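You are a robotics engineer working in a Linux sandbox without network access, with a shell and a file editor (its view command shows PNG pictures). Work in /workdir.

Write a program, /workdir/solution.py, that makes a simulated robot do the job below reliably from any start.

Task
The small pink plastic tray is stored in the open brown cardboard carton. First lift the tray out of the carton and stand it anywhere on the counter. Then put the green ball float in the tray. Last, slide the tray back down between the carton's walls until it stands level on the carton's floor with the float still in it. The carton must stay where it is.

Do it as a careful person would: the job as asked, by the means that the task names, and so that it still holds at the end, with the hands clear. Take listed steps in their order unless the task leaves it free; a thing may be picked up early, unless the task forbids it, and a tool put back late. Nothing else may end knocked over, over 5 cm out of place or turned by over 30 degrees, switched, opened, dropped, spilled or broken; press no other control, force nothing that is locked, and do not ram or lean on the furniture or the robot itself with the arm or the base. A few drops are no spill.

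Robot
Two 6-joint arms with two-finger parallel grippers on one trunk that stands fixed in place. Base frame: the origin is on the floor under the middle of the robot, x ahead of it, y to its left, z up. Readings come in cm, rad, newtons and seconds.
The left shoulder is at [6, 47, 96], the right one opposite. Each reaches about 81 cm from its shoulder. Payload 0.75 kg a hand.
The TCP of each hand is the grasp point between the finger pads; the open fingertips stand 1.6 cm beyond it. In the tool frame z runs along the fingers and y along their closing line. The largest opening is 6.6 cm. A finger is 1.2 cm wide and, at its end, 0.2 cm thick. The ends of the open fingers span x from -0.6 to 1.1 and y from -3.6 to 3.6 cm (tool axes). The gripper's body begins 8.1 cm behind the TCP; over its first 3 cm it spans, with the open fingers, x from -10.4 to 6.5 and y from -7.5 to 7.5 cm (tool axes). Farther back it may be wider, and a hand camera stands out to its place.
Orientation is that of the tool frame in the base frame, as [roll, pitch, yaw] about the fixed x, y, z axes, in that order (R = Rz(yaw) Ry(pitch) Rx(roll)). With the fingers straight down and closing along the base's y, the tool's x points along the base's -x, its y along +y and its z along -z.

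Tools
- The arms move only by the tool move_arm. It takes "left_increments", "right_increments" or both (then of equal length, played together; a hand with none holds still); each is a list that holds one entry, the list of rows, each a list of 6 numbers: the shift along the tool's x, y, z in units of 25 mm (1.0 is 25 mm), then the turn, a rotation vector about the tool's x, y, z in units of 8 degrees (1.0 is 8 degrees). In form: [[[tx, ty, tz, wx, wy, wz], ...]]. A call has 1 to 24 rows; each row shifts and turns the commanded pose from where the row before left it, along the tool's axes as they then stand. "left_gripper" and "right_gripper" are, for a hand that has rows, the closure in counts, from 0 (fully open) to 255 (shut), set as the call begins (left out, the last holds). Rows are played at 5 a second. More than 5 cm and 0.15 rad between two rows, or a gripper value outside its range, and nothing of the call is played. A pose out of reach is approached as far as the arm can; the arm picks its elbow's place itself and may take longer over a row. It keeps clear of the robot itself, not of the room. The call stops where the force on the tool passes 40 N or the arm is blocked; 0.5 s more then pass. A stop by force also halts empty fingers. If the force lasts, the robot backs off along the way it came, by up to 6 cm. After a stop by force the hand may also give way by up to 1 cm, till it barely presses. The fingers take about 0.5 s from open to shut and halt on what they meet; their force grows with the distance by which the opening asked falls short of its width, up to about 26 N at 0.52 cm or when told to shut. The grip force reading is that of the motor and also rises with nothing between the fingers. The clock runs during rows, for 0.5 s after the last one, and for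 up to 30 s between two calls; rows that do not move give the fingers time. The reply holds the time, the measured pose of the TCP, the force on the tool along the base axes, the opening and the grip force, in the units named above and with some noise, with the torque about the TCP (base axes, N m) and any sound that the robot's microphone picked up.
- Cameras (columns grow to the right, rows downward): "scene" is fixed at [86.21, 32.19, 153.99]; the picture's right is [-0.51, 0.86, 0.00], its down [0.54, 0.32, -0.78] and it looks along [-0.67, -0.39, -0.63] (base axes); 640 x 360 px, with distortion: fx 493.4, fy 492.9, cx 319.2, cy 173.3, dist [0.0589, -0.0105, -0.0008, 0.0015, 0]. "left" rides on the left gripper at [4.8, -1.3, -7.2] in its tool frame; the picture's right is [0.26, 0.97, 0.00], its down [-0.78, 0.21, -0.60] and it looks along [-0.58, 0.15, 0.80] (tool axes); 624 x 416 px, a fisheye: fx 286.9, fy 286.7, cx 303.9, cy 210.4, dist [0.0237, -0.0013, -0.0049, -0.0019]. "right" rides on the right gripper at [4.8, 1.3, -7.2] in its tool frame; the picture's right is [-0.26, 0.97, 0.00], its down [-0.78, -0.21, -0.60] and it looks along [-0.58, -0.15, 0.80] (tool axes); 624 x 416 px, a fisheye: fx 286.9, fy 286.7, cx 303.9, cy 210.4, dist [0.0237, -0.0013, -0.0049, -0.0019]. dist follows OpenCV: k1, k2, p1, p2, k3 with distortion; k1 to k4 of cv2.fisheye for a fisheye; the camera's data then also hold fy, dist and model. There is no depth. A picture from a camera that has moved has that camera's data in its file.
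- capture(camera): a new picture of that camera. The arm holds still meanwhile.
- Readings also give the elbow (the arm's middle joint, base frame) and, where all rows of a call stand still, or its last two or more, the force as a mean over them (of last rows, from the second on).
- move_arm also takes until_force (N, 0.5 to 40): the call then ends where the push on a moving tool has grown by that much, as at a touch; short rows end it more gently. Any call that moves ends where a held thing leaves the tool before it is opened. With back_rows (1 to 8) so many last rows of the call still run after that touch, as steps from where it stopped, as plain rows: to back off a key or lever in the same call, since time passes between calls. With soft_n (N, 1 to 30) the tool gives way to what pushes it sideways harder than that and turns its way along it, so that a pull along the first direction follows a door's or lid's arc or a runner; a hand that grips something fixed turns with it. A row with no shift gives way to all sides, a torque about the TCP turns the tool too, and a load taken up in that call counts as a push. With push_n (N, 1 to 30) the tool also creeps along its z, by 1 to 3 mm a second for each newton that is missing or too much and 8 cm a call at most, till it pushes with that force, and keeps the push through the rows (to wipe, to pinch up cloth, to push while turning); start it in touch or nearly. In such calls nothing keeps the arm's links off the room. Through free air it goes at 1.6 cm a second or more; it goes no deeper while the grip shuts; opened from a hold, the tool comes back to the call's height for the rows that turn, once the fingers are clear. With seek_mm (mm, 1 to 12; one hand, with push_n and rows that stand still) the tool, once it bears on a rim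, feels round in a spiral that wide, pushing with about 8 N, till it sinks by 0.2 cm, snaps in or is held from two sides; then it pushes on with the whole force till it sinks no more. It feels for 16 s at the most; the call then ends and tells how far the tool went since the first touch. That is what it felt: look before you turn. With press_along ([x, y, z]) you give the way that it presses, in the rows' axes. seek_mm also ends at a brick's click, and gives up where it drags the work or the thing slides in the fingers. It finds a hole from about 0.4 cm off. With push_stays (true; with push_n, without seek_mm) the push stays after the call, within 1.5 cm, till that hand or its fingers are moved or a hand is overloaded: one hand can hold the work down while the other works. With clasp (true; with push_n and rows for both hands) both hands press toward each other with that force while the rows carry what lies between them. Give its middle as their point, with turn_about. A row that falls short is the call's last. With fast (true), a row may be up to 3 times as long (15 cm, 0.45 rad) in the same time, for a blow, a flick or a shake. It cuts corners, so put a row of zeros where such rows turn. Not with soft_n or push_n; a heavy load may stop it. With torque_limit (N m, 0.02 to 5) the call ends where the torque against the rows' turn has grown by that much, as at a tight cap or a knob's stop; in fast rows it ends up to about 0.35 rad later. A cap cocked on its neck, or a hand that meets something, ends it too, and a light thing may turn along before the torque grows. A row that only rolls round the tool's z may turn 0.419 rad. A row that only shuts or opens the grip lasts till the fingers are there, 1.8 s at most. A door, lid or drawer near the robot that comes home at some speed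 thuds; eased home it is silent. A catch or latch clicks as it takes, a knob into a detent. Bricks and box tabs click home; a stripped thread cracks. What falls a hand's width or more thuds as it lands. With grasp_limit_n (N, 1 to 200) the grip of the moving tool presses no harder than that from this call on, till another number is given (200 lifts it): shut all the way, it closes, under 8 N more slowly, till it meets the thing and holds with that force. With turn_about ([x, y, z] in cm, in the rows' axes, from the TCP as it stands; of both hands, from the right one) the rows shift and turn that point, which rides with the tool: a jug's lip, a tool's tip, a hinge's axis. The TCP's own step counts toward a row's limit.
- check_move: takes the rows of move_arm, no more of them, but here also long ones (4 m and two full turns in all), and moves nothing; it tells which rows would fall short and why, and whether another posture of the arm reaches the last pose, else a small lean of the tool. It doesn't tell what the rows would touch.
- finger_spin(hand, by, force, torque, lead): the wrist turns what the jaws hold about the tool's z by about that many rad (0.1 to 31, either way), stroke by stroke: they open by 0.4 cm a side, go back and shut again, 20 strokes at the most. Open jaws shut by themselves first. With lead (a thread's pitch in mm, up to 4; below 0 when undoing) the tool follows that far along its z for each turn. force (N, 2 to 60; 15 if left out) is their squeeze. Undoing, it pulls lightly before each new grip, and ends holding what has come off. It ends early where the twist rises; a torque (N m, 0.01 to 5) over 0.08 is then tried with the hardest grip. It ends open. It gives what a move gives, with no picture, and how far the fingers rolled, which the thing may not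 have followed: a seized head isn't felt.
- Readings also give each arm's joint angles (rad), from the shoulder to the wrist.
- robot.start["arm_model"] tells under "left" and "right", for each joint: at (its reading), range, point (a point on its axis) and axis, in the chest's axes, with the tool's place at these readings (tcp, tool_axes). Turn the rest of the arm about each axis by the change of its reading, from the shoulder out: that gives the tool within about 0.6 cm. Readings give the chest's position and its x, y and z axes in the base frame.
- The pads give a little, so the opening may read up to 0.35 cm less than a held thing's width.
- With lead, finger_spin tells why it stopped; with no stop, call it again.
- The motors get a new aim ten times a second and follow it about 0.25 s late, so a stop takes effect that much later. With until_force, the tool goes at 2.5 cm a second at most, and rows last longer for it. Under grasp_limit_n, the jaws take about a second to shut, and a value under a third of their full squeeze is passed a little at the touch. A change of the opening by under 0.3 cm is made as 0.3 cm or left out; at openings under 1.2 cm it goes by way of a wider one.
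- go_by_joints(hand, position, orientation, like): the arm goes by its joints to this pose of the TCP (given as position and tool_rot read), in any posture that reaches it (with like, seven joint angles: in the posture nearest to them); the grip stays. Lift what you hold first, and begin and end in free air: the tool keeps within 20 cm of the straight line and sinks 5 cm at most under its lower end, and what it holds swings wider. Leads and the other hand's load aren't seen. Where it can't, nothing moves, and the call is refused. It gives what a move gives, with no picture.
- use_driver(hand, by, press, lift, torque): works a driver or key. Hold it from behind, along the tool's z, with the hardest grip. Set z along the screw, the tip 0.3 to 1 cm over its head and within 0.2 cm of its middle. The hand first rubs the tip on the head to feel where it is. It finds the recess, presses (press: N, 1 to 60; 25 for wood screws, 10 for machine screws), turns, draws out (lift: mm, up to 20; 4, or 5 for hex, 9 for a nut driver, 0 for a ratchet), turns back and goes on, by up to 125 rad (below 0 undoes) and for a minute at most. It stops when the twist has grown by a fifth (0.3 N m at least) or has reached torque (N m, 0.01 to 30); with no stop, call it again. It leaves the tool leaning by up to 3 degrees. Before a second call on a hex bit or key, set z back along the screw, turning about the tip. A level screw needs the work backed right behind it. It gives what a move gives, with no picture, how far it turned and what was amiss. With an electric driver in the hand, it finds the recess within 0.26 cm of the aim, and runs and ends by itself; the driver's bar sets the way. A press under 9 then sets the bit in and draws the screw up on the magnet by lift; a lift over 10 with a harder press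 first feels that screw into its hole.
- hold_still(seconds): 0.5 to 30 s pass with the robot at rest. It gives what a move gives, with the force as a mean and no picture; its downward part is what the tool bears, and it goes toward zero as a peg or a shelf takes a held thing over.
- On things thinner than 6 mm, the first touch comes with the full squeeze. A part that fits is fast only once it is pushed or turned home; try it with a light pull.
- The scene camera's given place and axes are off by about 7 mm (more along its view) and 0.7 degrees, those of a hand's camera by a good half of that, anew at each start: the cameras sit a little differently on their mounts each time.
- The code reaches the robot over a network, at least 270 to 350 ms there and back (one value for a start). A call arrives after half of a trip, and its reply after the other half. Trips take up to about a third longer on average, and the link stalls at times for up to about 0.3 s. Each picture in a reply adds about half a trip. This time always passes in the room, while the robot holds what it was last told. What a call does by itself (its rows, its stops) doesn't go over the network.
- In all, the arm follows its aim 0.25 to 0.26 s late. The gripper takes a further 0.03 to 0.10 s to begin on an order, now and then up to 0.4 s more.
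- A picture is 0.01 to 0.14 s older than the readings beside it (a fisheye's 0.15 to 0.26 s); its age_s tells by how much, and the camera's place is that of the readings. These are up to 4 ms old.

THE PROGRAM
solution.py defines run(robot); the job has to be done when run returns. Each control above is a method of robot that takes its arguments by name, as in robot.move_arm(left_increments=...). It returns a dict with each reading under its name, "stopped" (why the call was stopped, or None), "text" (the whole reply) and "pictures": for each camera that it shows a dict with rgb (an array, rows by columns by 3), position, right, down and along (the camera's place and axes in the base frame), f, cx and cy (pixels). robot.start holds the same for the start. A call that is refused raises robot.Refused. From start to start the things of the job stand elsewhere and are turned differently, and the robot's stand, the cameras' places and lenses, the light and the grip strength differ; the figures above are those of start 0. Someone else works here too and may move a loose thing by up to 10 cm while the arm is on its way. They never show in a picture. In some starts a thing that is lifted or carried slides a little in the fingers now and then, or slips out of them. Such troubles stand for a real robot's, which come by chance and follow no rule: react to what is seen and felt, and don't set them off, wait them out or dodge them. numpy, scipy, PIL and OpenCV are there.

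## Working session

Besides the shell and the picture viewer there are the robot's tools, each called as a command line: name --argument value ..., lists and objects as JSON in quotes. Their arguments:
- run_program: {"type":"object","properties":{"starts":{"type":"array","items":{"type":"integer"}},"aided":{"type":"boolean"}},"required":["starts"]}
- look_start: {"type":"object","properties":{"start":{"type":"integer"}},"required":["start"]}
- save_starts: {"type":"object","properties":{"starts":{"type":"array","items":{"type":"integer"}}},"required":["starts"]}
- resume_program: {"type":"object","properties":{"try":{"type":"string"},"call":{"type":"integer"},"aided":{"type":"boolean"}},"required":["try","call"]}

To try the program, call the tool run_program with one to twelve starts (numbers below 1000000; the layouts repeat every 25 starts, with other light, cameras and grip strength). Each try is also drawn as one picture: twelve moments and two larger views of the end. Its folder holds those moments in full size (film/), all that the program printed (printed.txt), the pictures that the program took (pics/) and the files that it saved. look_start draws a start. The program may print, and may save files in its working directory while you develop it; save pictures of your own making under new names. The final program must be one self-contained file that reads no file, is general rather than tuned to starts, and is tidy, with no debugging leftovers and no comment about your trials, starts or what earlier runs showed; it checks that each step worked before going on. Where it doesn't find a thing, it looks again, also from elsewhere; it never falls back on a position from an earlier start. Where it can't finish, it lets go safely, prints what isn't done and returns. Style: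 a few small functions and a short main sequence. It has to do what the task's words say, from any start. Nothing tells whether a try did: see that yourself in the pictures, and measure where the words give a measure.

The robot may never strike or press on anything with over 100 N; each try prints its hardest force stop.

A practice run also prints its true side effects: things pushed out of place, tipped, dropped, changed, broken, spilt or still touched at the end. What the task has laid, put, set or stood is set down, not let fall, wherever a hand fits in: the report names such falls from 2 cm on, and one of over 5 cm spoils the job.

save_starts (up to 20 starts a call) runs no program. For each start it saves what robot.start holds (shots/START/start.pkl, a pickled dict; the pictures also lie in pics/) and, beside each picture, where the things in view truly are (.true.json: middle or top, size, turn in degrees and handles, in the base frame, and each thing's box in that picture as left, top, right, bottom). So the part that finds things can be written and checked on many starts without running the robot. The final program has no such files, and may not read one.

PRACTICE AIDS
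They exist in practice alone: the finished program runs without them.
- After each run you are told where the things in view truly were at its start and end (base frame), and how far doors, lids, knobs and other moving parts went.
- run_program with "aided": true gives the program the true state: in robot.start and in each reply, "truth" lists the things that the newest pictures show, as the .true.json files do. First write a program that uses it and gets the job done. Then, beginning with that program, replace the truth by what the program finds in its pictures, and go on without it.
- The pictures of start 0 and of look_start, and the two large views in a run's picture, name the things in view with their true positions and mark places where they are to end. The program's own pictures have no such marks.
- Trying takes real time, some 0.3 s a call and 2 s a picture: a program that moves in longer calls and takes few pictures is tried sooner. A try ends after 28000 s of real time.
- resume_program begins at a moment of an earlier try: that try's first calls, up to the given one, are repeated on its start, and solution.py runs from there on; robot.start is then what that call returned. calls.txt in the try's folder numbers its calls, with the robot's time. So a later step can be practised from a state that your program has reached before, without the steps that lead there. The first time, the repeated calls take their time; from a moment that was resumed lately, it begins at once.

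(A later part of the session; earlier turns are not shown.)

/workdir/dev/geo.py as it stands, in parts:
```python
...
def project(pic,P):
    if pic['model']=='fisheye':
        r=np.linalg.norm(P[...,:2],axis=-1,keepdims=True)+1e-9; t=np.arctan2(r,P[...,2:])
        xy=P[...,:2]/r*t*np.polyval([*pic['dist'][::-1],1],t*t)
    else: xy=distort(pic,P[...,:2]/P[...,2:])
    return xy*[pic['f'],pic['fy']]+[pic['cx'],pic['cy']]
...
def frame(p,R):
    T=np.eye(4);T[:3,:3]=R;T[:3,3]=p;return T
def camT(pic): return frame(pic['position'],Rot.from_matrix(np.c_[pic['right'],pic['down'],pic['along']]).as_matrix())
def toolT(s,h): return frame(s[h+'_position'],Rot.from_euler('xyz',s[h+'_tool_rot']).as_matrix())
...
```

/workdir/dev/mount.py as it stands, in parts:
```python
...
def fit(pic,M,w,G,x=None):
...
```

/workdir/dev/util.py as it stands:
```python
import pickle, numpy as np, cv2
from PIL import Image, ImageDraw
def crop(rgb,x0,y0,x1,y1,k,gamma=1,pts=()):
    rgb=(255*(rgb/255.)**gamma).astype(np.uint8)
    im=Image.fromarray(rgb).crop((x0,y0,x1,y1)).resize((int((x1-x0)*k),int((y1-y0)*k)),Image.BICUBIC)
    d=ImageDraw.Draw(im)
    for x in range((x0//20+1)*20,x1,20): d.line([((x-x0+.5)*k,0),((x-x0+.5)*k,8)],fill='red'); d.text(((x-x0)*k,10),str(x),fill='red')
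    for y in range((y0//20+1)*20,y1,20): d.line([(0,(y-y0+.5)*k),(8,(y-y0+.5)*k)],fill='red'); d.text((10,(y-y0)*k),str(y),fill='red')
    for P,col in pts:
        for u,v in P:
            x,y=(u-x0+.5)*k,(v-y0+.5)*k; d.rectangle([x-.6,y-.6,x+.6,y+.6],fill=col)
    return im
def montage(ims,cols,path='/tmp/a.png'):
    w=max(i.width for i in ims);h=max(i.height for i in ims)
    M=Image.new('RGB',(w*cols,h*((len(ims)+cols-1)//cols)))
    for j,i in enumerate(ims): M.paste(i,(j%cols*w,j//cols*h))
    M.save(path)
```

```bash
cd /workdir/dev; cat > see.py <<'E'
from util import *; from geo import *
from scipy.spatial import ConvexHull
from scipy.ndimage import map_coordinates, gaussian_filter1d
import itertools
np.set_printoptions(precision=2,suppress=True,linewidth=200)
def box(x,y,z): return np.array(list(itertools.product(x,y,z)),float)
def tray_parts(g):
    w,l,h,r,dy,dt,dh,dw,tap=g
    a=np.radians([0,30,60,90]); arc=np.c_[np.cos(a),np.sin(a)]*r
    return [np.array([[sx*(w-r+x-t),sy*(l-r+y-t),z] for x,y in arc for sx in(-1,1) for sy in(-1,1) for z,t in((0,tap),(h,0))]), box([-dw,dw],[dy-dt,dy+dt],[1,dh])]
G0=np.array([3,6.5,2.6,.6,4.6,.2,3.6,2.8,0.1])
CARTON=[box([-5.75,5.75],[-8,8],[0,5.5])]
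WALLS=[box([s*5.45,s*5.75],[-8,8],[0,5.5]) for s in(-1,1)]+[box([-5.75,5.75],[s*7.7,s*8],[0,5.5]) for s in(-1,1)]
k=np.arange(600)+.5; z=1-k/300; BALL=[2.1*np.c_[np.sqrt(1-z*z)*np.cos(k*2.399963),np.sqrt(1-z*z)*np.sin(k*2.399963),z]]
TIP=np.array([[.77,0,1.57],[.77,.25,1.57],[-.2,0,1.57],[-.2,.25,1.57],[1.86,2.46,-3.7],[2.0,.5,-3.7],[-2.09,.52,-3.7],[-1.5,2.4,-3.7]])
ROOT=box([-2.6,3.1],[.4,2.4],[-4.2,-8])
def fingers(w): return [(P+[0,w/2,0])*[1,s,1] for P in (TIP,ROOT) for s in(-1,1)]
def crosses(eye,P,V,grow,limit=1):
    eq=ConvexHull(V).equations; a=eq[:,:3]@eye+eq[:,3]-grow; b=(P-eye)@eq[:,:3].T
    t=-a/np.where(abs(b)<1e-9,1e-9,b)
    return np.where(b<0,t,0).max(1).clip(0)<np.where(b>=0,t,limit).min(1).clip(None,limit)
def outline(eye,V,gap=.012):
    hull=ConvexHull(np.vstack([eye,V])); I=[];F=[];N=[]
    for s,eq in zip(hull.simplices,hull.equations):
        if 0 in s:
            a,b=s[s>0]-1; n=int(np.ceil(np.linalg.norm(np.cross(V[a]-eye,V[b]-eye))/np.linalg.norm(V[a]-eye)/np.linalg.norm(V[b]-eye)/gap))
            for f in (np.arange(n)+.5)/n: I.append((a,b));F.append(f);N.append(eq[:3])
    return np.array(I),np.array(F)[:,None],np.array(N)
def channels(rgb):
    im=rgb.astype(np.float32); v=im.max(2); grey=(v>90)&(v<250)&(im.min(2)>.72*v)
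    m=np.median(im[grey]/im[grey].mean(1,keepdims=True),0); im=im/m
    R,G,B=im.transpose(2,0,1)
    return dict(tray=((R+B)/2-G).clip(0),carton=(np.minimum(R,G)-B).clip(0),ball=(G-np.maximum(R,B)).clip(0),finger=-im.mean(2))
def steps(img,uv,n,reach):
    t=np.arange(-reach-2,reach+2.1,.5); P=uv[:,None]+t[:,None]*n[:,None]
    prof=map_coordinates(img,[P[...,1],P[...,0]],order=1,mode='nearest')
    g=-gaussian_filter1d(prof,2,axis=1,order=1,mode='nearest')*2
    k=g[:,4:-4].argmax(1)+4; i=np.arange(len(k)); a,b,c=g[i,k-1],g[i,k],g[i,k+1]
    return t[k]+.25*np.clip((c-a)/(2*b-a-c+1e-9),-1,1),b
def nudge(T,x): return frame(T[:3,3]+x[:3],Rot.from_rotvec(x[3:]).as_matrix()@T[:3,:3])
def measure(pic,ch,cam,name,parts,T,blockers,reach,minz=None):
    eye=cam[:3,3]; out=[]
    for j,V in enumerate(parts):
        W=tf(T,V); I,F,N=outline(eye,W); P=W[I[:,0]]*(1-F)+W[I[:,1]]*F
        uv=project(pic,tf(inv(cam),P)); n=project(pic,tf(inv(cam),P+.01*N))-uv
        d=project(pic,tf(inv(cam),P+.001*(W[I[:,1]]-W[I[:,0]])))-uv; d/=np.linalg.norm(d,axis=1,keepdims=True); n-=d*(n*d).sum(1,keepdims=True); n/=np.linalg.norm(n,axis=1,keepdims=True)
        h,w=ch[name].shape; ok=(uv>3).all(1)&(uv<[w-4,h-4]).all(1)
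        if pic['model']=='fisheye': ok&=np.hypot(*(uv-[pic['cx'],pic['cy']]).T)<300
        for k,U in enumerate(parts):
            if k!=j: ok&=~crosses(eye,P,tf(T,U),.03,9)
        for U in blockers: ok&=~crosses(eye,P,U,.15)
        if minz is not None: ok&=P[:,2]>minz
        o,st=steps(ch[name],uv[ok],n[ok],reach)
        out.append((j,I[ok],F[ok],(uv[ok]+o[:,None]*n[ok]),n[ok],st,o))
    return out
E
cat > fit1.py <<'E'
from see import *
import mount, json,sys
GF=np.array([1.86,2.46,-3.7,.77,.25,1.57,.77,0,1.57,-.2,0,1.57,-1.93,.48,-3.25]).reshape(-1,3)
s=pickle.load(open(f'../shots/0/start.pkl','rb')); M0=inv(toolT(s,'left'))@camT(s['pictures']['left'])
x=mount.fit(s['pictures']['left'],M0,6.59,GF)[0]; M=frame(M0[:3,3]+x[:3],M0[:3,:3]@Rot.from_rotvec(x[3:]).as_matrix())
L=pickle.load(open('/workdir/runs/003_start0/log.pkl','rb')); L=[l for l in L if l['cam']=='left'][7:14]
C=frame([45.9,12,92],np.eye(3)); T=frame([45.9,12,92.4],np.eye(3))
g=G0.copy(); X=np.zeros((len(L),6)); CH=[channels(l['pic']['rgb']) for l in L]; TO=[camT(l['pic'])@inv(M0) for l in L]
for reach in (40,25,15,8,5,3,3):
    obs=[]
    for l,ch,to,x in zip(L,CH,TO,X):
        tool=nudge(to,x); cam=tool@M; fb=[tf(tool,f) for f in fingers(l['state']['left_grip_width'])]
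        obs.append((measure(l['pic'],ch,cam,'carton',CARTON,C,fb,reach),measure(l['pic'],ch,cam,'tray',tray_parts(g),T,fb+[tf(C,w) for w in WALLS],reach,94.5)))
    def res(v,raw=False):
        g=v[:9];X=v[9:].reshape(-1,6);out=[];tp=tray_parts(g);uvs=[]
        for l,to,x,(oc,ot) in zip(L,TO,X,obs):
            ic=inv(nudge(to,x)@M); u=[]
            for parts,TT,oo in((CARTON,C,oc),(tp,T,ot)):
                for j,I,F,tg,n,st,o in oo:
                    P=parts[j][I[:,0]]*(1-F)+parts[j][I[:,1]]*F; uv=project(l['pic'],tf(ic@TT,P)); u.append((uv,tg[st>2.5]))
                    out.append(((uv-tg)*n).sum(1)*(st>2.5)/(reach/8))
            uvs.append(u)
        if raw: return uvs,out
        return np.r_[np.concatenate(out),(g-G0)/(.2 if reach<16 else .001),(X/[.7,.7,.7,.1,.1,.1]).ravel()]
    v=np.r_[g,X.ravel()]; v,H=gn(res,v,len(res(v))-len(v)); g=v[:9];X=v[9:].reshape(-1,6)
print(g)
uvs,out=res(v,True); print([round(np.median(abs(o))*3/8,2) for o in out if len(o)])
for l,x,to in zip(L,X,TO): print(l['tag'],x[:3],np.degrees(x[3:]),np.degrees(to[:3,:3].T@x[3:]))
montage([crop(L[i]['pic']['rgb'],20,0,560,280,1.7,1,[(a,'cyan') for a,b in uvs[i]]+[(b,'yellow') for a,b in uvs[i]]) for i in (0,1,3,6)],2)
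E
python3 fit1.py
```

```text
[3.07 6.55 2.71 0.61 4.34 0.19 3.56 2.81 0.38]
[np.float64(0.2), np.float64(0.16), np.float64(0.12), np.float64(0.15), np.float64(0.14), np.float64(0.17), np.float64(0.11), np.float64(0.16), np.float64(0.09), np.float64(0.14), np.float64(0.13), np.float64(0.16), np.float64(0.22), np.float64(0.11), np.float64(0.15), np.float64(0.18), np.float64(0.13), np.float64(0.14), np.float64(0.15), np.float64(0.16), np.float64(0.15)]
v(-8, 0, 14)0 [-0.77 -0.87 -0.11] [-1.93 -3.59 -1.82] [ 1.93 -3.59  1.81]
v(-3, 0, 10)0 [-0.57 -0.79 -0.03] [-1.82 -3.5  -1.94] [ 1.84 -3.47  1.96]
v(-6, 0, 10)25 [-0.94 -1.09  0.27] [-1.39 -2.66 -3.22] [ 2.62 -2.68  2.31]
v(-3, 4.5, 8)25 [-0.78 -1.    0.36] [-1.01 -2.91 -2.98] [ 2.19 -2.88  2.29]
v(-1, 4.5, 5)25 [-0.7  -0.98  0.31] [-1.08 -2.46 -2.99] [ 2.24 -2.48  2.24]
narrow [-0.7  -0.97  0.26] [-1.15 -2.53 -3.22] [ 2.38 -2.56  2.42]
narrow2 [-0.73 -0.95  0.26] [-1.01 -2.56 -3.2 ] [ 2.26 -2.57  2.48]
```

View /tmp/a.png

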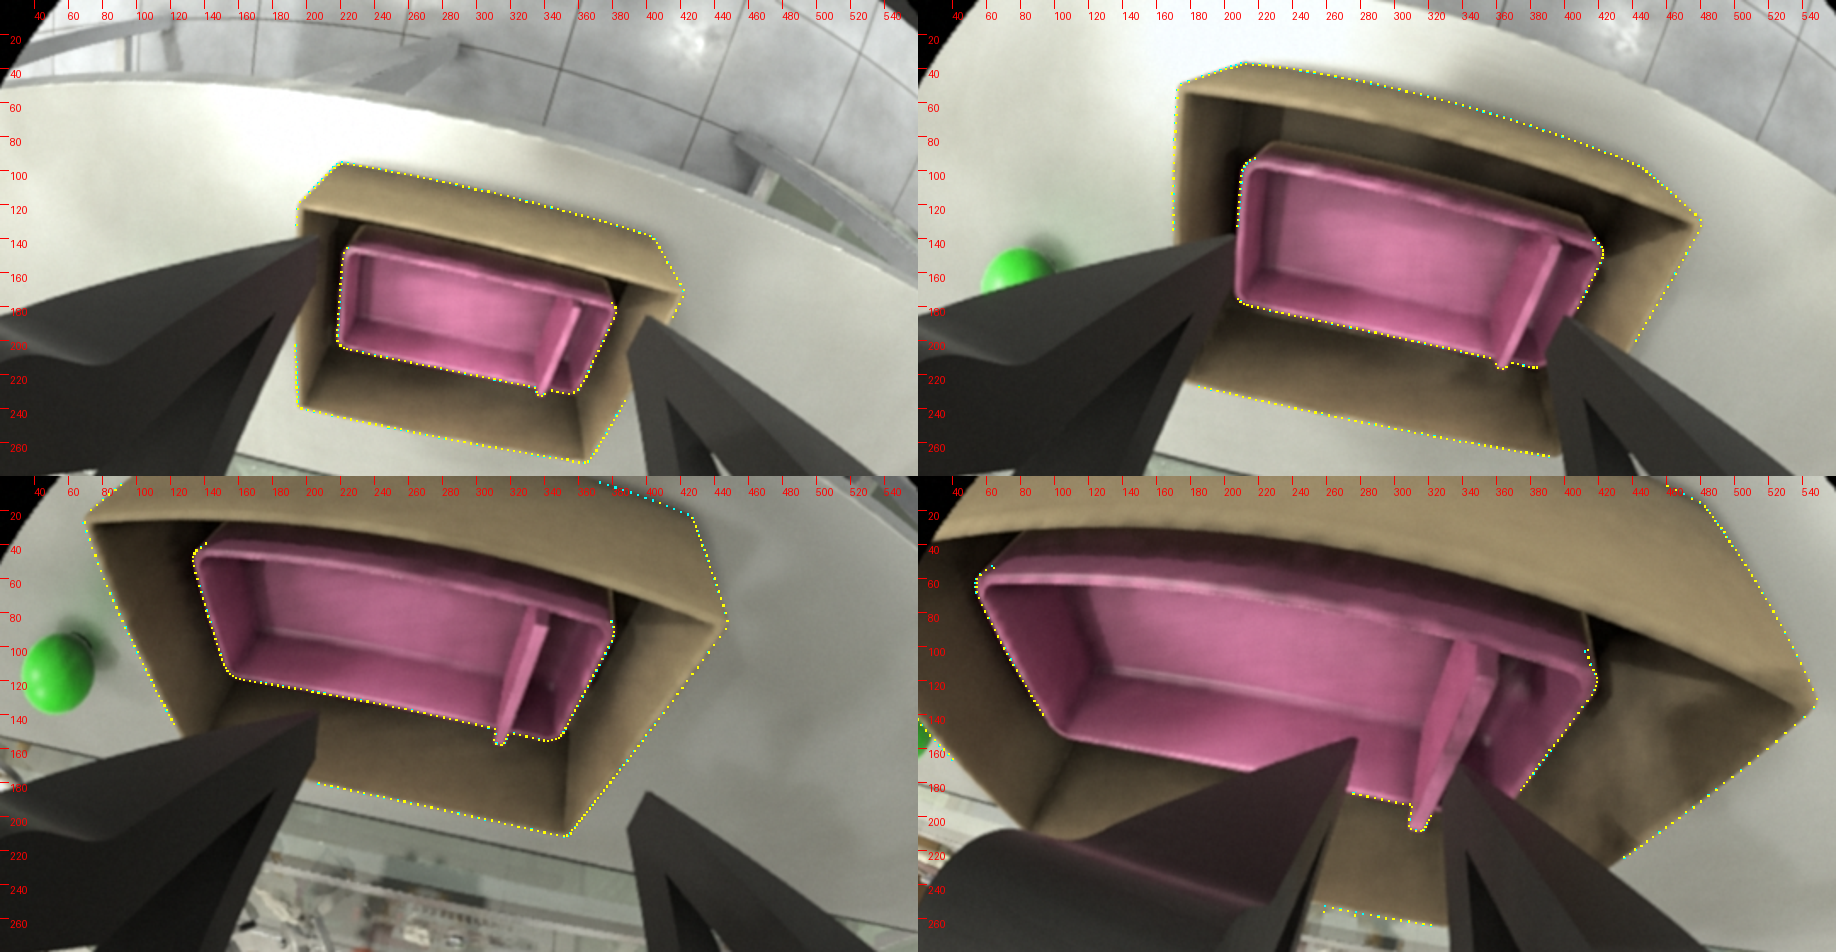

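```bash
cd /workdir/dev; df -h /workdir | tail -1; cat > base.py <<'E'
"""Lift the tray out of the carton, put the ball float in it, and put it back.

Lengths are in cm. A pose is a 4 x 4 matrix in the base frame. The joint
readings miss the true hand by degrees, so every picture of a hand camera is
used to fit the hand and the things together, by their outlines.
"""
import itertools

import cv2
import numpy as np
from numpy.linalg import inv, norm
from scipy.ndimage import gaussian_filter1d, map_coordinates
from scipy.spatial import ConvexHull
from scipy.spatial.transform import Rotation


# ---------------------------------------------------------------- geometry

def frame(position=(0, 0, 0), rotation=np.eye(3)):
    pose = np.eye(4)
    pose[:3, :3], pose[:3, 3] = rotation, position
    return pose


def turn(axes, degrees):
    return Rotation.from_euler(axes, degrees, degrees=True).as_matrix()


def rotvec(rotation):
    return Rotation.from_matrix(rotation).as_rotvec()


def place(pose, points):
    return np.asarray(points) @ pose[:3, :3].T + pose[:3, 3]


def nudge(pose, step):
    """The pose shifted by step[:3] and turned about its origin by step[3:]."""
    return frame(pose[:3, 3] + step[:3], cv2.Rodrigues(np.array(step[3:], float))[0] @ pose[:3, :3])


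def raised(pose, height):
    return frame([0, 0, height]) @ pose


def heading(pose):
    return np.degrees(np.arctan2(pose[1, 0], pose[0, 0]))


def leaning(azimuth, lean):
    """Fingers down, leaning toward the azimuth, and closing level across it."""
    return turn("yz", [180 - lean, azimuth])


def box(xs, ys, zs):
    return np.array(list(itertools.product(xs, ys, zs)), float)


# ------------------------------------------------------------------ shapes
# Each shape is a list of convex parts. The tray's and the carton's origin is
# the middle of the underside, with y along the length.

COUNTER_Z = 92.0
CARTON_HEIGHT, CARTON_FLOOR = 5.5, 0.4
TRAY_RIM, TRAY_FLOOR = 2.75, 0.2
DIVIDER_Y, DIVIDER_TOP = 4.33, 3.6
BALL_RADIUS = 2.1
FULL_OPENING = 6.6

_CORNER = [(2.43 + 0.6 * np.cos(a), 5.93 + 0.6 * np.sin(a)) for a in np.radians([0, 30, 60, 90])]
_SPHERE = np.vstack([turn("yz", [a, b])[:, 2] for a in range(3, 180, 6) for b in range(a, a + 360, 12)])
SHAPES = {
    "carton": [box([-5.75, 5.75], [-8, 8], [0, CARTON_HEIGHT])],
    "tray": [np.vstack([box([inset - x, x - inset], [inset - y, y - inset], [z])
                        for x, y in _CORNER for z, inset in ((0, 0.2), (TRAY_RIM, 0))]),
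             box([-2.8, 2.8], [DIVIDER_Y - 0.2, DIVIDER_Y + 0.2], [1, DIVIDER_TOP])],
    "ball": [BALL_RADIUS * _SPHERE],
}
CARTON_WALLS = ([box([s * 5.45, s * 5.75], [-8, 8], [0, CARTON_HEIGHT]) for s in (-1, 1)]
                + [box([-5.75, 5.75], [s * 7.7, s * 8], [0, CARTON_HEIGHT]) for s in (-1, 1)])
FINGER_TIP = np.vstack([box([-0.2, 0.77], [0, 0.25], [1.57]),
                        [[1.86, 2.46, -3.7], [2.0, 0.5, -3.7], [-2.09, 0.52, -3.7], [-1.5, 2.4, -3.7]]])
FINGER_ROOT = np.vstack([box([-2.3, 2.0], [0.3, 2.5], [-3.2]), box([-2.6, 3.1], [0.3, 2.5], [-4.4, -7])])


def finger_pair(part, opening):
    return [(part + [0, opening / 2, 0]) * [1, side, 1] for side in (-1, 1)]


# ------------------------------------------------------------------ seeing

class View:
    """A picture, its lens, and how strongly each pixel has each thing's colour."""

    def __init__(self, picture):
        self.lens = picture
        axes = np.column_stack([picture[k] for k in ("right", "down", "along")])
        self.pose = frame(picture["position"], Rotation.from_matrix(axes).as_matrix())
        rgb = picture["rgb"].astype(np.float32)
        top = rgb.max(2)
        grey = rgb[(top > 70) & (top < 250) & (rgb.min(2) > 0.72 * top)]
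        self.rgb = rgb / np.median(grey / grey.mean(1, keepdims=True), 0)
        r, g, b = self.rgb.transpose(2, 0, 1)
        self.colour = {"tray": ((r + b) / 2 - g).clip(0), "carton": (np.minimum(r, g) - b).clip(0),
                       "ball": (g - np.maximum(r, b)).clip(0), "fingers": -40 * np.log(self.rgb.mean(2) + 60)}

    def project(self, camera, points):
        p, k = place(inv(camera), points), self.lens["dist"]
        if self.lens["model"] == "fisheye":
            off_axis = norm(p[:, :2], axis=1, keepdims=True) + 1e-9
            angle = np.arctan2(off_axis, p[:, 2:]).clip(0, 1.5)
            xy = p[:, :2] / off_axis * angle * np.polyval([*k[::-1], 1], angle ** 2)
        else:
            xy = (p[:, :2] / p[:, 2:].clip(1)).clip(-1.5, 1.5)
            r2 = (xy ** 2).sum(1, keepdims=True)
            xy = (xy * (np.polyval([k[4], k[1], k[0], 1], r2) + 2 * (xy @ k[[3, 2]])[:, None])
                  + r2 * k[[3, 2]])
        return xy * [self.lens["f"], self.lens["fy"]] + [self.lens["cx"], self.lens["cy"]]

    def covers(self, pixels):
        inside = ((pixels > 3) & (pixels < np.array(self.rgb.shape[1::-1]) - 4)).all(1)
        if self.lens["model"] == "fisheye":
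            inside &= norm(pixels - [self.lens["cx"], self.lens["cy"]], axis=1) < 1.04 * self.lens["f"]
        return inside


def sample(image, pixels):
    return map_coordinates(image, [pixels[..., 1], pixels[..., 0]], order=1, mode="nearest")


def hidden(eye, points, part, margin, depth=1.0):
    """Which sight lines meet the convex part, up to depth times their length."""
    planes = ConvexHull(part).equations
    start, slope = planes[:, :3] @ eye + planes[:, 3] - margin, (points - eye) @ planes[:, :3].T
    t = -start / np.where(abs(slope) < 1e-9, 1e-9, slope)
    return np.where(slope < 0, t, 0).max(1, initial=0) < np.where(slope >= 0, t, depth).min(1, initial=depth)


def outline(eye, part):
    """Points along a convex part's outline as seen from eye, with tangents and outward normals."""
    corners = np.vstack([eye, part])
    hull = ConvexHull(corners)
    found = [np.empty((0, 9))]
    for facet, plane in zip(hull.simplices, hull.equations):
        if 0 in facet:
            a, b = corners[facet[facet > 0]]
            count = int(np.ceil(80 * norm((a - eye) / norm(a - eye) - (b - eye) / norm(b - eye))))
            found += [np.r_[a + (b - a) * (i + 0.5) / count, b - a, plane[:3]] for i in range(count)]
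    return np.hsplit(np.vstack(found), 3)


def find_edges(view, camera, name, parts, blockers, reach):
    """Visible outline points, their normals in the picture, and where the colour ends along these."""
    eye, found = camera[:3, 3], []
    for part in parts:
        points, tangents, normals = outline(eye, part)
        keep = view.covers(view.project(camera, points))
        for other in parts:
            if other is not part:
                keep &= ~hidden(eye, points, other, 0.03, depth=9)
        for blocker in blockers:
            keep &= ~hidden(eye, points, blocker, 0.15)
        found.append(np.hstack([points, tangents, normals])[keep])
    points, tangents, normals = np.hsplit(np.vstack(found), 3)
    pixels = view.project(camera, points)
    across = (view.project(camera, points + 1e-3 * tangents) - pixels) @ [[0, 1], [-1, 0]]
    across *= (across * (view.project(camera, points + 1e-2 * normals) - pixels)).sum(1, keepdims=True)
    across /= norm(across, axis=1, keepdims=True) + 1e-30
    steps = np.arange(-reach - 2, reach + 2.1, 0.5)
    profile = sample(view.colour[name], pixels[:, None] + steps[:, None] * across[:, None])
    fall = -2 * gaussian_filter1d(profile, 2, order=1, mode="nearest")
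    best = fall[:, 4:-4].argmax(1) + 4
    before, peak, after = (fall[np.arange(len(best)), best + i] for i in (-1, 0, 1))
    shift = steps[best] + 0.25 * np.clip((after - before) / (2 * peak - before - after + 1e-9), -1, 1)
    return points, across, pixels + shift[:, None] * across, peak > 2.5


def fit(view, mount, poses, slack, shapes, blockers, reaches):
    """Moves the poses until the shapes' outlines lie on the picture's edges.

    poses["rig"] carries the camera at mount. slack tells how far each of a
    pose's six freedoms is expected to be off; blockers(name, poses) lists
    what may hide a thing. Returns the poses and, for each shape, how many
    outline points match and how many should be in sight.
    """
    names = list(slack)
    spread = np.concatenate([slack[n] for n in names])

    def posed(x):
        return {**poses, **{n: nudge(poses[n], s) for n, s in zip(names, (x * spread).reshape(-1, 6))}}

    def misses(x):
        now = posed(x)
        return [((view.project(now["rig"] @ mount, place(now[n], points)) - edge) * across).sum(1)
                for n, (points, across, edge, _) in edges.items()]

    x = np.zeros(len(spread))
    for reach in reaches:
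        now, edges = posed(x), {}
        for name, parts in shapes.items():
            parts = [place(now[name], part) for part in parts]
            points, *rest = find_edges(view, now["rig"] @ mount, name, parts, blockers(name, now), reach)
            edges[name] = place(inv(now[name]), points), *rest
        strong = np.concatenate([e[3] for e in edges.values()])
        miss = np.concatenate(misses(x))
        slope = np.array([np.concatenate(misses(x + 1e-3 * e)) - miss if s else 0 * miss
                          for e, s in zip(np.eye(len(x)), spread)]).T / 1e-3
        step = np.zeros(len(x))
        for scale in reach * np.array([1, 0.5, 0.25, 0.25]):
            weighted = slope.T * strong / (1 + ((miss + slope @ step) / scale) ** 2) ** 2 / max(1, reach / 5) ** 2
            step = -np.linalg.solve(weighted @ slope + np.eye(len(x)), weighted @ miss + x)
        x += step
    return posed(x), {n: (int(((abs(m) < 1.5) & edges[n][3]).sum()), len(m)) for n, m in zip(edges, misses(x))}


# ------------------------------------------------------------------ moving

class Hand:
    """One arm: its readings, what the pictures told about their error, and its moves."""

    def __init__(self, robot, side):
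        self.robot, self.side, self.reply = robot, side, robot.start
        self.offset, self.twist = np.zeros(3), np.eye(3)
        self.read_mount = inv(self.read) @ View(robot.start["pictures"][side]).pose
        self.mount = self.read_mount
        points = np.array(robot.start["arm_model"][side]["point"])
        self.shoulder = points[1] + robot.start["chest position"]
        self.span = norm(points[3] - points[1]) + norm(points[5] - points[3])
        self.length = norm(robot.start["arm_model"][side]["tcp"] - points[5])

    @property
    def read(self):
        angles = Rotation.from_euler("xyz", self.reply[self.side + "_tool_rot"])
        return frame(self.reply[self.side + "_position"], angles.as_matrix())

    @property
    def opening(self):
        return self.reply[self.side + "_grip_width"]

    @property
    def pose(self):
        return self.corrected(self.read)

    def corrected(self, read):
        return frame(read[:3, 3] + self.offset, read[:3, :3] @ self.twist)

    def learn(self, read, true):
        self.offset, self.twist = true[:3, 3] - read[:3, 3], read[:3, :3].T @ true[:3, :3]

    def calibrate(self, view):
        """Finds the camera's true place on the hand from the fingers' outlines."""
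        poses, seen = fit(view, np.eye(4), {"rig": self.mount, "fingers": np.eye(4)},
                          {"rig": [0.4] * 3 + [0.007] * 3}, {"fingers": finger_pair(FINGER_TIP, self.opening)},
                          lambda *_: finger_pair(FINGER_ROOT, self.opening), (35, 20, 10, 5, 3, 3))
        self.mount = poses["rig"]
        return seen["fingers"]

    def play(self, rows, **options):
        self.reply = self.robot.move_arm(**{self.side + "_increments": [rows]}, **options)

    def grip(self, opening, **options):
        counts = int(round(255 * (1 - opening / FULL_OPENING)))
        self.play([[0] * 6] * 4, **{self.side + "_gripper": counts}, **options)

    def move(self, goal, stride=2.0, **options):
        """One straight move to the goal."""
        here = self.read
        step = np.r_[goal[:3, 3] - self.offset - here[:3, 3], rotvec(goal[:3, :3] @ self.twist.T @ here[:3, :3].T)]
        count = int(np.clip(np.ceil(max(norm(step[:3]) / stride, norm(step[3:]) / 0.08)), 1, 24))
        path = [nudge(here, step * i / count) for i in range(count + 1)]
        legs = [inv(a) @ b for a, b in zip(path, path[1:])]
        self.play([[*(leg[:3, 3] / 2.5), *(np.degrees(rotvec(leg[:3, :3])) / 8)] for leg in legs], **options)

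    def settle(self, goal, within=0.2, **options):
        """Moves to the goal and works off what the joints' friction leaves."""
        for _ in range(4):
            self.move(goal, **options)
            if norm(self.pose[:3, 3] - goal[:3, 3]) < within:
                break
E
cat > harness.py <<'E'


# ---- development harness
import pickle as _pk, time as _tm, traceback as _tb
np.set_printoptions(precision=2, suppress=True, linewidth=200)
_LOG, _FITS, _TRUTH = [], [], {}
class _Spy:
    def __init__(s, r): s.r, s.start, s.Refused = r, r.start, r.Refused; s.note(r.start)
    def note(s, rep):
        for t in rep.get('truth') or []:
            _TRUTH[{'pink desk tray': 'tray', 'ball float': 'ball', 'open line carton': 'carton'}.get(t['name'], t['name'])] = t
    def __getattr__(s, n):
        def call(**k):
            rep = getattr(s.r, n)(**k); s.note(rep)
            _LOG.append((n, k, {a: b for a, b in rep.items() if a != 'pictures'}))
            if rep.get('stopped'): print('  [%d] STOPPED' % len(_LOG), rep['stopped'])
            extra = [l for l in rep['text'].split('\n') if not l.startswith(('time', 'left', 'right', 'chest', 'taken'))]
            if extra: print('  [%d] TEXT' % len(_LOG), extra)
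            return rep
        return call
_fit, _run = fit, run
def _png(pic): return {**pic, 'rgb': cv2.imencode('.png', np.ascontiguousarray(pic['rgb']))[1]}
def run(robot):
    t0 = _tm.process_time()
    try: _run(_Spy(robot))
    except Exception: print(_tb.format_exc())
    print('cpu', round(_tm.process_time() - t0, 1))
    _pk.dump(dict(start={k: v for k, v in robot.start.items() if k != 'pictures'}, log=_LOG, fits=_FITS), open('log.pkl', 'wb'))
E
cat > exp1.py <<'E'

def look(hand, things, slack):
    view = View(hand.robot.capture(camera=hand.side)["pictures"][hand.side])
    read = view.pose @ inv(hand.read_mount)
    def blockers(name, now):
        b = [place(now["rig"], f) for p in (FINGER_TIP, FINGER_ROOT) for f in finger_pair(p, hand.opening)]
        if name != "carton": b += [place(now["carton"], w) for w in CARTON_WALLS]
        if name == "tray": b += [place(now["carton"], box([-5, 5], [-7.5, 7.5], [0, 2.4]))]
        if name != "tray": b += [place(now["tray"], p) for p in SHAPES["tray"]]
        return b
    poses, seen = fit(view, hand.mount, {**things, "rig": hand.corrected(read)}, {"rig": [.7] * 3 + [.06] * 3, **slack}, {n: SHAPES[n] for n in slack}, blockers, (40, 25, 12, 6, 3, 3))
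    hand.learn(read, poses.pop("rig")); things.update(poses)
    print(len(_LOG), hand.side, seen, 'off', hand.offset, np.degrees(rotvec(hand.twist)))
    for n in slack:
        if n != 'carton': print('     ', n, place(things[n], [0, 0, 1.8 if n == 'tray' else 0]), np.degrees(rotvec(things[n][:3, :3])), 'true', [_TRUTH[n][k] for k in ('centre', 'yaw', 'tilt')])

def run(robot):
    L, R = Hand(robot, "left"), Hand(robot, "right")
    for h in (L, R): print(h.calibrate(View(robot.start["pictures"][h.side])), h.mount[:3, 3] - h.read_mount[:3, 3])
    T = {"carton": frame(np.array(_TRUTH["carton"]["centre"]) - [0, 0, 2.7]), "tray": frame(np.array(_TRUTH["tray"]["centre"]) - [0, 0, 1.8]), "ball": frame(_TRUTH["ball"]["centre"])}
    still = {"carton": [0] * 6, "tray": [1, 1, 0, 0, 0, .05]}
    L.settle(frame(T["carton"][:3, 3] + [-8, 1, 14], leaning(0, 15)), 1); look(L, T, still)
    G = frame([0, DIVIDER_Y, 1.9], leaning(0, 25)) @ frame([-.29, 0, -1.57])
    L.grip(2.0)
    for d in (6, 3):
        L.settle(T["tray"] @ G @ frame([0, 0, -d])); look(L, T, still)
    L.move(T["tray"] @ G @ frame([0, 0, -1.5]), 1); L.settle(T["tray"] @ G, stride=.7); look(L, T, still)
    L.grip(0); print('grip', L.opening, L.reply['left_grasp_force'])
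    free = {"carton": [0] * 6, "tray": [1, 1, 1, .1, .1, .1]}
    look(L, T, free); rel = inv(L.pose) @ T["tray"]; P0 = L.pose
    def held(p, **k):
        nonlocal rel
        L.settle(p, .3, **k); T["tray"] = L.pose @ rel; look(L, T, free); rel = inv(L.pose) @ T["tray"]; d = G @ rel; print('      inhand', d[:3, 3], np.degrees(rotvec(d[:3, :3])), L.opening)
    held(raised(P0, 2), stride=1); held(raised(P0, 7), stride=1.5); held(frame([0, 21, 7]) @ P0); held(frame([0, 21, 2]) @ P0); held(frame([0, 21, -.4]) @ P0, stride=.7)
    L.grip(2); look(L, T, free); L.move(raised(L.pose, 8))
    R.settle(frame(T["ball"][:3, 3] + [-7, -7, 9], leaning(45, 25)), 1); look(R, T, {"carton": [0] * 6})
    T["ball"] = frame(_TRUTH["ball"]["centre"]); bs = {"carton": [0] * 6, "ball": [2, 2, .3, 0, 0, 0]}
    B = frame([0, 0, 0], leaning(45, 35)) @ frame([-.29, 0, -.6])
    for d in (7, 3):
        look(R, T, bs); T["ball"] = frame(_TRUTH["ball"]["centre"]) if norm(T["ball"][:3, 3] - _TRUTH["ball"]["centre"]) > 1.5 else T["ball"]
        R.settle(T["ball"] @ B @ frame([0, 0, -d]))
    look(R, T, bs); R.settle(T["ball"] @ B, stride=1); look(R, T, bs)
    R.grip(0, grasp_limit_n=15); print('grip', R.opening, R.reply['right_grasp_force']); bs["ball"] = [2, 2, 2, 0, 0, 0]; look(R, T, bs); P0 = R.pose; rel = inv(P0) @ T["ball"]
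    for d in ([0, 0, 3], [-3, -12, 3], [-3, -12, 2.5]):
        R.settle(frame(d) @ P0, .3); T["ball"] = R.pose @ rel; look(R, T, bs); print('      inhand', (inv(R.pose) @ T["ball"])[:3, 3], R.opening)
    R.grip(6.6)
    for i in range(3):
        robot.capture(camera="scene"); print('ball', _TRUTH['ball']['centre']); robot.hold_still(seconds=1.5)
    R.move(raised(R.pose, 8))
E
cat base.py exp1.py harness.py > ../solution.py
```

```text
/dev/vda        252G  1.5G   80G   2% /
```

run_program --starts '[0,9]' --aided true

```text
start 0: the program ran to its end; ended at 89 s after 71 calls; force stops 0; side effects: none; picture: runs/004_start0/film.png
truly, at the start (base frame, cm): pink desk tray middle [45.9, 12.0, 94.2], turned -90.0 degrees; glass counter top [81.5, 0.0, 92.0], turned -90.0 degrees; ball float middle [51.5, -6.8, 94.1], turned -26.0 degrees; line carton top [45.9, 12.0, 92.4], turned 0.0 degrees; open line carton middle [45.9, 12.0, 94.7], turned 0.0 degrees
truly, at the end (base frame, cm): pink desk tray middle [46.0, 33.2, 93.8], turned -91.0 degrees; glass counter top [81.5, 0.0, 92.0], turned -90.0 degrees; ball float middle [56.9, -10.4, 94.1], turned -40.0 degrees; line carton top [45.9, 12.0, 92.4], turned 0.0 degrees; open line carton middle [45.9, 12.0, 94.7], turned 0.0 degrees; brass shim washer middle [71.6, -35.4, 92.4], turned -90.0 degrees; brass shim washer middle [73.6, -33.6, 92.4], turned -90.0 degrees; steel washer dish middle [73.0, -35.0, 92.7], turned -90.0 degrees; brass shim washer middle [74.2, -36.2, 92.4], turned -90.0 degrees
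2   0.46] [ 1.26 -3.11  2.77]
      tray [ 45.77  32.94 101.01] [ 2.58 -1.45 -0.64] true [[46.2, 33.6, 101.1], -90.0, 4]
      inhand [-0.08  0.12 -0.09] [-0.81  0.23 -0.46] 0.3
29 left {'carton': (2, 4), 'tray': (129, 146)} off [-0.54 -1.01  0.52] [ 0.11 -3.38  0.88]
      tray [46.2  33.22 95.57] [ 3.45 -1.19  1.19] true [[46.3, 33.5, 95.5], -90.0, 4]
      inhand [-0.08  0.09 -0.25] [-0.98  0.84 -0.61] 0.3
32 left {'carton': (2, 11), 'tray': (120, 141)} off [-0.57 -1.02  0.36] [-0.99 -3.82  1.24]
      tray [46.06 32.96 93.62] [-0.11  0.62 -0.96] true [[46.1, 33.1, 93.9], -91.0, 1]
      inhand [0.01 0.09 0.31] [-4.84  2.87 -1.19] 0.3
34 left {'carton': (0, 0), 'tray': (127, 148)} off [-0.45 -0.97  0.26] [-0.17 -4.88  1.45]
      tray [45.89 32.77 93.83] [2.34 3.09 1.41] true [[46.1, 33.2, 93.8], -91.0, 0]
37 right {'carton': (34, 40)} off [-0.29  0.28  0.49] [-0.5  -3.81 -0.28]
38 right {'carton': (38, 40), 'ball': (86, 88)} off [-0.29  0.14  0.2 ] [-1.05 -4.5  -0.07]
      ball [51.2  -7.24 94.33] [0. 0. 0.] true [[51.5, -6.8, 94.1], -26.0, 0]
41 right {'carton': (59, 62), 'ball': (97, 97)} off [-0.18  0.2   0.37] [-1.21 -3.89 -0.08]
      ball [51.34 -7.09 94.3 ] [0. 0. 0.] true [[51.5, -6.8, 94.1], -26.0, 0]
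46 right {'carton': (29, 31), 'ball': (116, 134)} off [-0.19  0.17  0.47] [-1.07 -3.93 -0.07]
      ball [51.37 -7.18 94.26] [0. 0. 0.] true [[51.5, -6.8, 94.1], -26.0, 0]
49 right {'carton': (8, 24), 'ball': (131, 149)} off [-0.19  0.12  0.49] [-0.28 -4.06  0.52]
      ball [51.42 -7.2  94.24] [0. 0. 0.] true [[51.5, -6.8, 94.1], -26.0, 0]
grip 4.05 15.4
51 right {'carton': (10, 22), 'ball': (124, 136)} off [-0.2   0.11  0.48] [-0.05 -4.14  0.79]
      ball [51.49 -7.14 94.27] [0. 0. 0.] true [[51.6, -6.7, 94.2], -26.0, 0]
55 right {'carton': (46, 47), 'ball': (128, 136)} off [-0.35  0.22  0.54] [-0.26 -3.92  0.23]
      ball [51.31 -7.03 97.46] [-0.    0.    0.11] true [[51.6, -6.7, 97.4], -26.0, 0]
      inhand [0.52 0.15 0.56] 4.05
60 right {'carton': (8, 8), 'ball': (130, 138)} off [-0.32  0.22  0.52] [ 0.97 -3.55  0.23]
      ball [ 48.42 -19.36  97.63] [ 0.09 -0.    0.02] true [[48.8, -19.3, 97.5], -27.0, 1]
      inhand [0.56 0.11 0.61] 4.05
63 right {'carton': (0, 0), 'ball': (135, 141)} off [-0.32  0.22  0.56] [ 0.77 -3.89 -0.12]
      ball [ 48.48 -19.17  96.22] [-0.13 -0.17  0.07] true [[48.9, -19.1, 96.1], -27.0, 1]
      inhand [0.79 0.13 0.89] 4.05
ball [55.5, -10.9, 94.1]
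ball [56.9, -10.4, 94.1]
ball [56.9, -10.4, 94.1]
cpu 3.8

start 9: the program ran to its end; ended at 93 s after 71 calls; force stops 0; side effects: none; picture: runs/004_start9/film.png
truly, at the start (base frame, cm): pink desk tray middle [37.0, 17.0, 94.2], turned -90.0 degrees; glass counter top [76.5, 5.0, 92.0], turned -90.0 degrees; ball float middle [45.0, 1.4, 94.1], turned -135.0 degrees; line carton top [37.0, 17.0, 92.4], turned 0.0 degrees; open line carton middle [37.0, 17.0, 94.7], turned 0.0 degrees; toothbrush middle [66.0, -53.0, 92.8], turned -93.0 degrees
truly, at the end (base frame, cm): pink desk tray middle [37.0, 38.1, 93.8], turned -90.0 degrees; glass counter top [76.5, 5.0, 92.0], turned -90.0 degrees; ball float middle [44.3, -26.1, 94.1], turned -157.0 degrees; line carton top [37.0, 17.0, 92.4], turned 0.0 degrees; open line carton middle [37.0, 17.0, 94.7], turned 0.0 degrees; brass shim washer middle [66.6, -30.4, 92.4], turned -90.0 degrees; brass shim washer middle [68.6, -28.6, 92.4], turned -90.0 degrees; steel washer dish middle [68.0, -30.0, 92.7], turned -90.0 degrees; brass shim washer middle [69.2, -31.2, 92.4], turned -90.0 degrees
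 0.66 -0.84  1.92]
      tray [ 36.88  38.2  101.31] [-0.87 -0.39 -0.95] true [[37.0, 38.2, 101.4], -90.0, 1]
      inhand [0.1  0.09 0.06] [-0.68 -0.25 -0.45] 0.27
29 left {'carton': (14, 14), 'tray': (134, 150)} off [-0.1  -0.02 -0.16] [-0.06 -0.84  1.48]
      tray [37.08 38.21 96.16] [-0.47  0.16  0.45] true [[37.1, 38.1, 96.3], -90.0, 0]
      inhand [0.06 0.08 0.01] [-0.48  0.02 -0.26] 0.27
31 left {'carton': (11, 26), 'tray': (131, 149)} off [-0.12 -0.03 -0.17] [ 0.   -0.71  1.54]
      tray [37.06 38.17 93.64] [-1.39  0.78 -0.7 ] true [[37.0, 38.1, 93.8], -90.0, 0]
      inhand [0.08 0.07 0.05] [-0.99  0.41 -0.65] 0.27
33 left {'carton': (2, 19), 'tray': (116, 134)} off [-0.11 -0.01 -0.19] [ 0.17 -0.42  1.53]
      tray [37.01 38.12 93.69] [-0.57 -0.26 -0.21] true [[37.0, 38.1, 93.8], -90.0, 0]
36 right {'carton': (46, 48)} off [-0.16  0.07  0.04] [-0.88  0.23  0.4 ]
37 right {'carton': (47, 48), 'ball': (82, 84)} off [-0.19  0.23 -0.34] [-1.25 -0.05  0.82]
      ball [44.65  1.42 94.21] [0. 0. 0.] true [[45.0, 1.4, 94.1], -135.0, 0]
42 right {'carton': (46, 51), 'ball': (98, 98)} off [ 0.04  0.07 -0.37] [-0.59 -0.47  1.21]
      ball [44.92  1.46 94.21] [0. 0. 0.] true [[45.0, 1.4, 94.1], -135.0, 0]
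46 right {'carton': (41, 47), 'ball': (119, 123)} off [ 0.11  0.06 -0.26] [-0.49 -0.15  1.25]
      ball [44.92  1.48 94.2 ] [0. 0. 0.] true [[45.0, 1.4, 94.1], -135.0, 0]
49 right {'carton': (31, 37), 'ball': (137, 149)} off [ 0.21  0.1  -0.18] [-0.27  0.25  0.97]
      ball [45.01  1.59 94.21] [0. 0. 0.] true [[45.0, 1.4, 94.1], -135.0, 0]
grip 4.05 12.2
51 right {'carton': (38, 45), 'ball': (116, 133)} off [ 0.21  0.13 -0.09] [-0.17  0.69  0.49]
      ball [45.17  1.61 94.29] [0. 0. 0.] true [[45.1, 1.4, 94.2], -136.0, 0]
56 right {'carton': (54, 61), 'ball': (123, 136)} off [ 0.01 -0.31 -0.2 ] [-0.98 -0.62  1.35]
      ball [44.93  1.28 97.6 ] [ 0.45 -0.36  0.21] true [[45.1, 1.5, 97.5], -135.0, 1]
      inhand [0.58 0.11 0.59] 4.05
58 right {'carton': (34, 36), 'ball': (121, 133)} off [ 0.02 -0.29 -0.18] [-0.87 -0.68  1.59]
      ball [ 41.99 -10.29  97.35] [ 0.36 -0.07 -0.37] true [[42.2, -10.1, 97.4], -136.0, 1]
      inhand [0.66 0.1  0.58] 4.05
63 right {'carton': (36, 36), 'ball': (124, 136)} off [-0.03 -0.29 -0.22] [-0.72 -0.86  1.68]
      ball [ 42.06 -10.48  97.12] [ 0.36 -0.33  0.02] true [[42.3, -10.3, 97.2], -135.0, 1]
      inhand [0.6  0.08 0.64] 4.05
ball [44.2, -34.1, 94.1]
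ball [44.3, -26.1, 94.1]
ball [44.3, -26.1, 94.1]
cpu 3.8
```

```bash
cd /workdir; head -24 runs/004_start0/printed.txt; head -20 runs/004_start9/printed.txt; tail -12 runs/004_start9/calls.txt; cd dev; python3 - <<'E'
from util import *
import glob
f=sorted(glob.glob('../runs/004_start0/pics/*left.png'))
g=sorted(glob.glob('../runs/004_start0/pics/*right.png'))
s=sorted(glob.glob('../runs/004_start9/pics/*scene.png'))
montage([Image.open(x) for x in [f[4],f[5],f[7],f[8],f[10],g[6]]+s[1:4]],3)
E
```

```text
(157, 167) [-0.05 -0.01  0.72]
(154, 163) [-0.32  0.21  0.7 ]
2 left {'carton': (143, 159), 'tray': (77, 77)} off [-0.85 -0.92  0.14] [ 2.43 -3.23  2.18]
      tray [45.91 11.97 94.2 ] [0.   0.   0.03] true [[45.9, 12.0, 94.2], -90.0, 0]
8 left {'carton': (89, 96), 'tray': (109, 109)} off [-0.69 -0.97  0.31] [ 2.22 -2.79  2.45]
      tray [45.87 11.98 94.2 ] [ 0.    0.   -0.26] true [[45.9, 12.0, 94.2], -90.0, 0]
11 left {'carton': (75, 89), 'tray': (102, 102)} off [-0.67 -0.96  0.29] [ 2.32 -2.44  2.28]
      tray [45.9  11.99 94.2 ] [0.   0.   0.09] true [[45.9, 12.0, 94.2], -90.0, 0]
15 left {'carton': (84, 89), 'tray': (50, 50)} off [-0.64 -0.93  0.24] [ 2.25 -2.48  1.9 ]
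      tray [45.96 12.04 94.2 ] [0.   0.   0.49] true [[45.9, 12.0, 94.2], -90.0, 0]
grip 0.3 26.4
17 left {'carton': (74, 84), 'tray': (8, 34)} off [-0.78 -1.25  0.19] [-1.12 -3.82  4.45]
      tray [45.96 11.93 94.1 ] [-0.2   0.25  0.2 ] true [[45.9, 12.0, 94.2], -90.0, 0]
21 left {'carton': (91, 93), 'tray': (55, 61)} off [-0.74 -1.17  0.38] [ 1.64 -2.83  2.9 ]
      tray [45.73 11.81 96.09] [ 1.63 -0.68  1.39] true [[46.0, 12.0, 96.0], -90.0, 0]
      inhand [-0.2   0.03  0.09] [ 0.65 -0.27  1.16] 0.3
23 left {'carton': (26, 27), 'tray': (129, 146)} off [-0.71 -1.2   0.43] [ 1.18 -3.08  2.8 ]
      tray [ 45.84  11.8  100.9 ] [ 3.02 -1.27 -0.76] true [[45.9, 11.9, 100.9], -90.0, 3]
      inhand [-0.07  0.11  0.01] [-0.97  0.13 -0.53] 0.3
26 left {'carton': (0, 0), 'tray': (128, 146)} off [-0.71 -1.2   0.46] [ 1.26 -3.11  2.77]
      tray [ 45.77  32.94 101.01] [ 2.58 -1.45 -0.64] true [[46.2, 33.6, 101.1], -90.0, 4]
      inhand [-0.08  0.12 -0.09] [-0.81  0.23 -0.46] 0.3
29 left {'carton': (2, 4), 'tray': (129, 146)} off [-0.54 -1.01  0.52] [ 0.11 -3.38  0.88]
      tray [46.2  33.22 95.57] [ 3.45 -1.19  1.19] true [[46.3, 33.5, 95.5], -90.0, 4]
(119, 139) [-0.24 -0.26 -0.23]
(151, 151) [0.36 0.14 0.17]
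2 left {'carton': (164, 164), 'tray': (62, 62)} off [-0.27 -0.18 -0.07] [ 0.25 -1.45  1.69]
      tray [36.98 16.97 94.2 ] [0.   0.   0.01] true [[37.0, 17.0, 94.2], -90.0, 0]
7 left {'carton': (77, 79), 'tray': (56, 57)} off [-0.19 -0.2   0.02] [ 0.01 -0.99  1.97]
      tray [36.96 16.99 94.2 ] [ 0.    0.   -0.21] true [[37.0, 17.0, 94.2], -90.0, 0]
10 left {'carton': (77, 77), 'tray': (46, 46)} off [-0.15 -0.17 -0.01] [ 0.09 -0.75  1.65]
      tray [37.04 17.02 94.2 ] [0.  0.  0.4] true [[37.0, 17.0, 94.2], -90.0, 0]
13 left {'carton': (67, 68), 'tray': (33, 33)} off [-0.15 -0.12  0.  ] [ 0.17 -0.69  1.71]
      tray [37.04 17.03 94.2 ] [0.   0.   0.17] true [[37.0, 17.0, 94.2], -90.0, 0]
grip 0.27 32.3
15 left {'carton': (84, 84), 'tray': (47, 47)} off [-0.14 -0.08 -0.08] [ 0.63 -0.53  1.84]
      tray [37.05 17.11 94.17] [-0.59  0.04  0.02] true [[37.0, 17.0, 94.2], -90.0, 0]
20 left {'carton': (83, 83), 'tray': (137, 151)} off [-0.12 -0.09 -0.08] [ 0.53 -0.63  1.73]
      tray [37.14 17.04 96.53] [-1.36 -0.42 -0.4 ] true [[37.1, 16.9, 96.6], -90.0, 1]
      inhand [0.07 0.07 0.1 ] [-0.69 -0.18 -0.4 ] 0.27
23 left {'carton': (27, 28), 'tray': (133, 151)} off [-0.13 -0.09 -0.08] [ 0.76 -1.04  1.76]
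      tray [ 36.97  17.1  101.13] [-1.44 -0.39 -1.02] true [[37.0, 17.0, 101.2], -90.0, 0]
      inhand [0.09 0.1  0.07] [-0.71 -0.31 -0.35] 0.27
27 left {'carton': (3, 4), 'tray': (133, 150)} off [-0.17 -0.09 -0.12] [ 0.66 -0.84  1.92]
60 77.8 s move_arm
61 78.9 s move_arm
62 79.9 s move_arm
63 80.3 s capture
64 83.0 s move_arm
65 83.3 s capture
66 85.9 s hold_still
67 86.2 s capture
68 88.7 s hold_still
69 89.1 s capture
70 91.6 s hold_still
71 93.2 s move_arm
```

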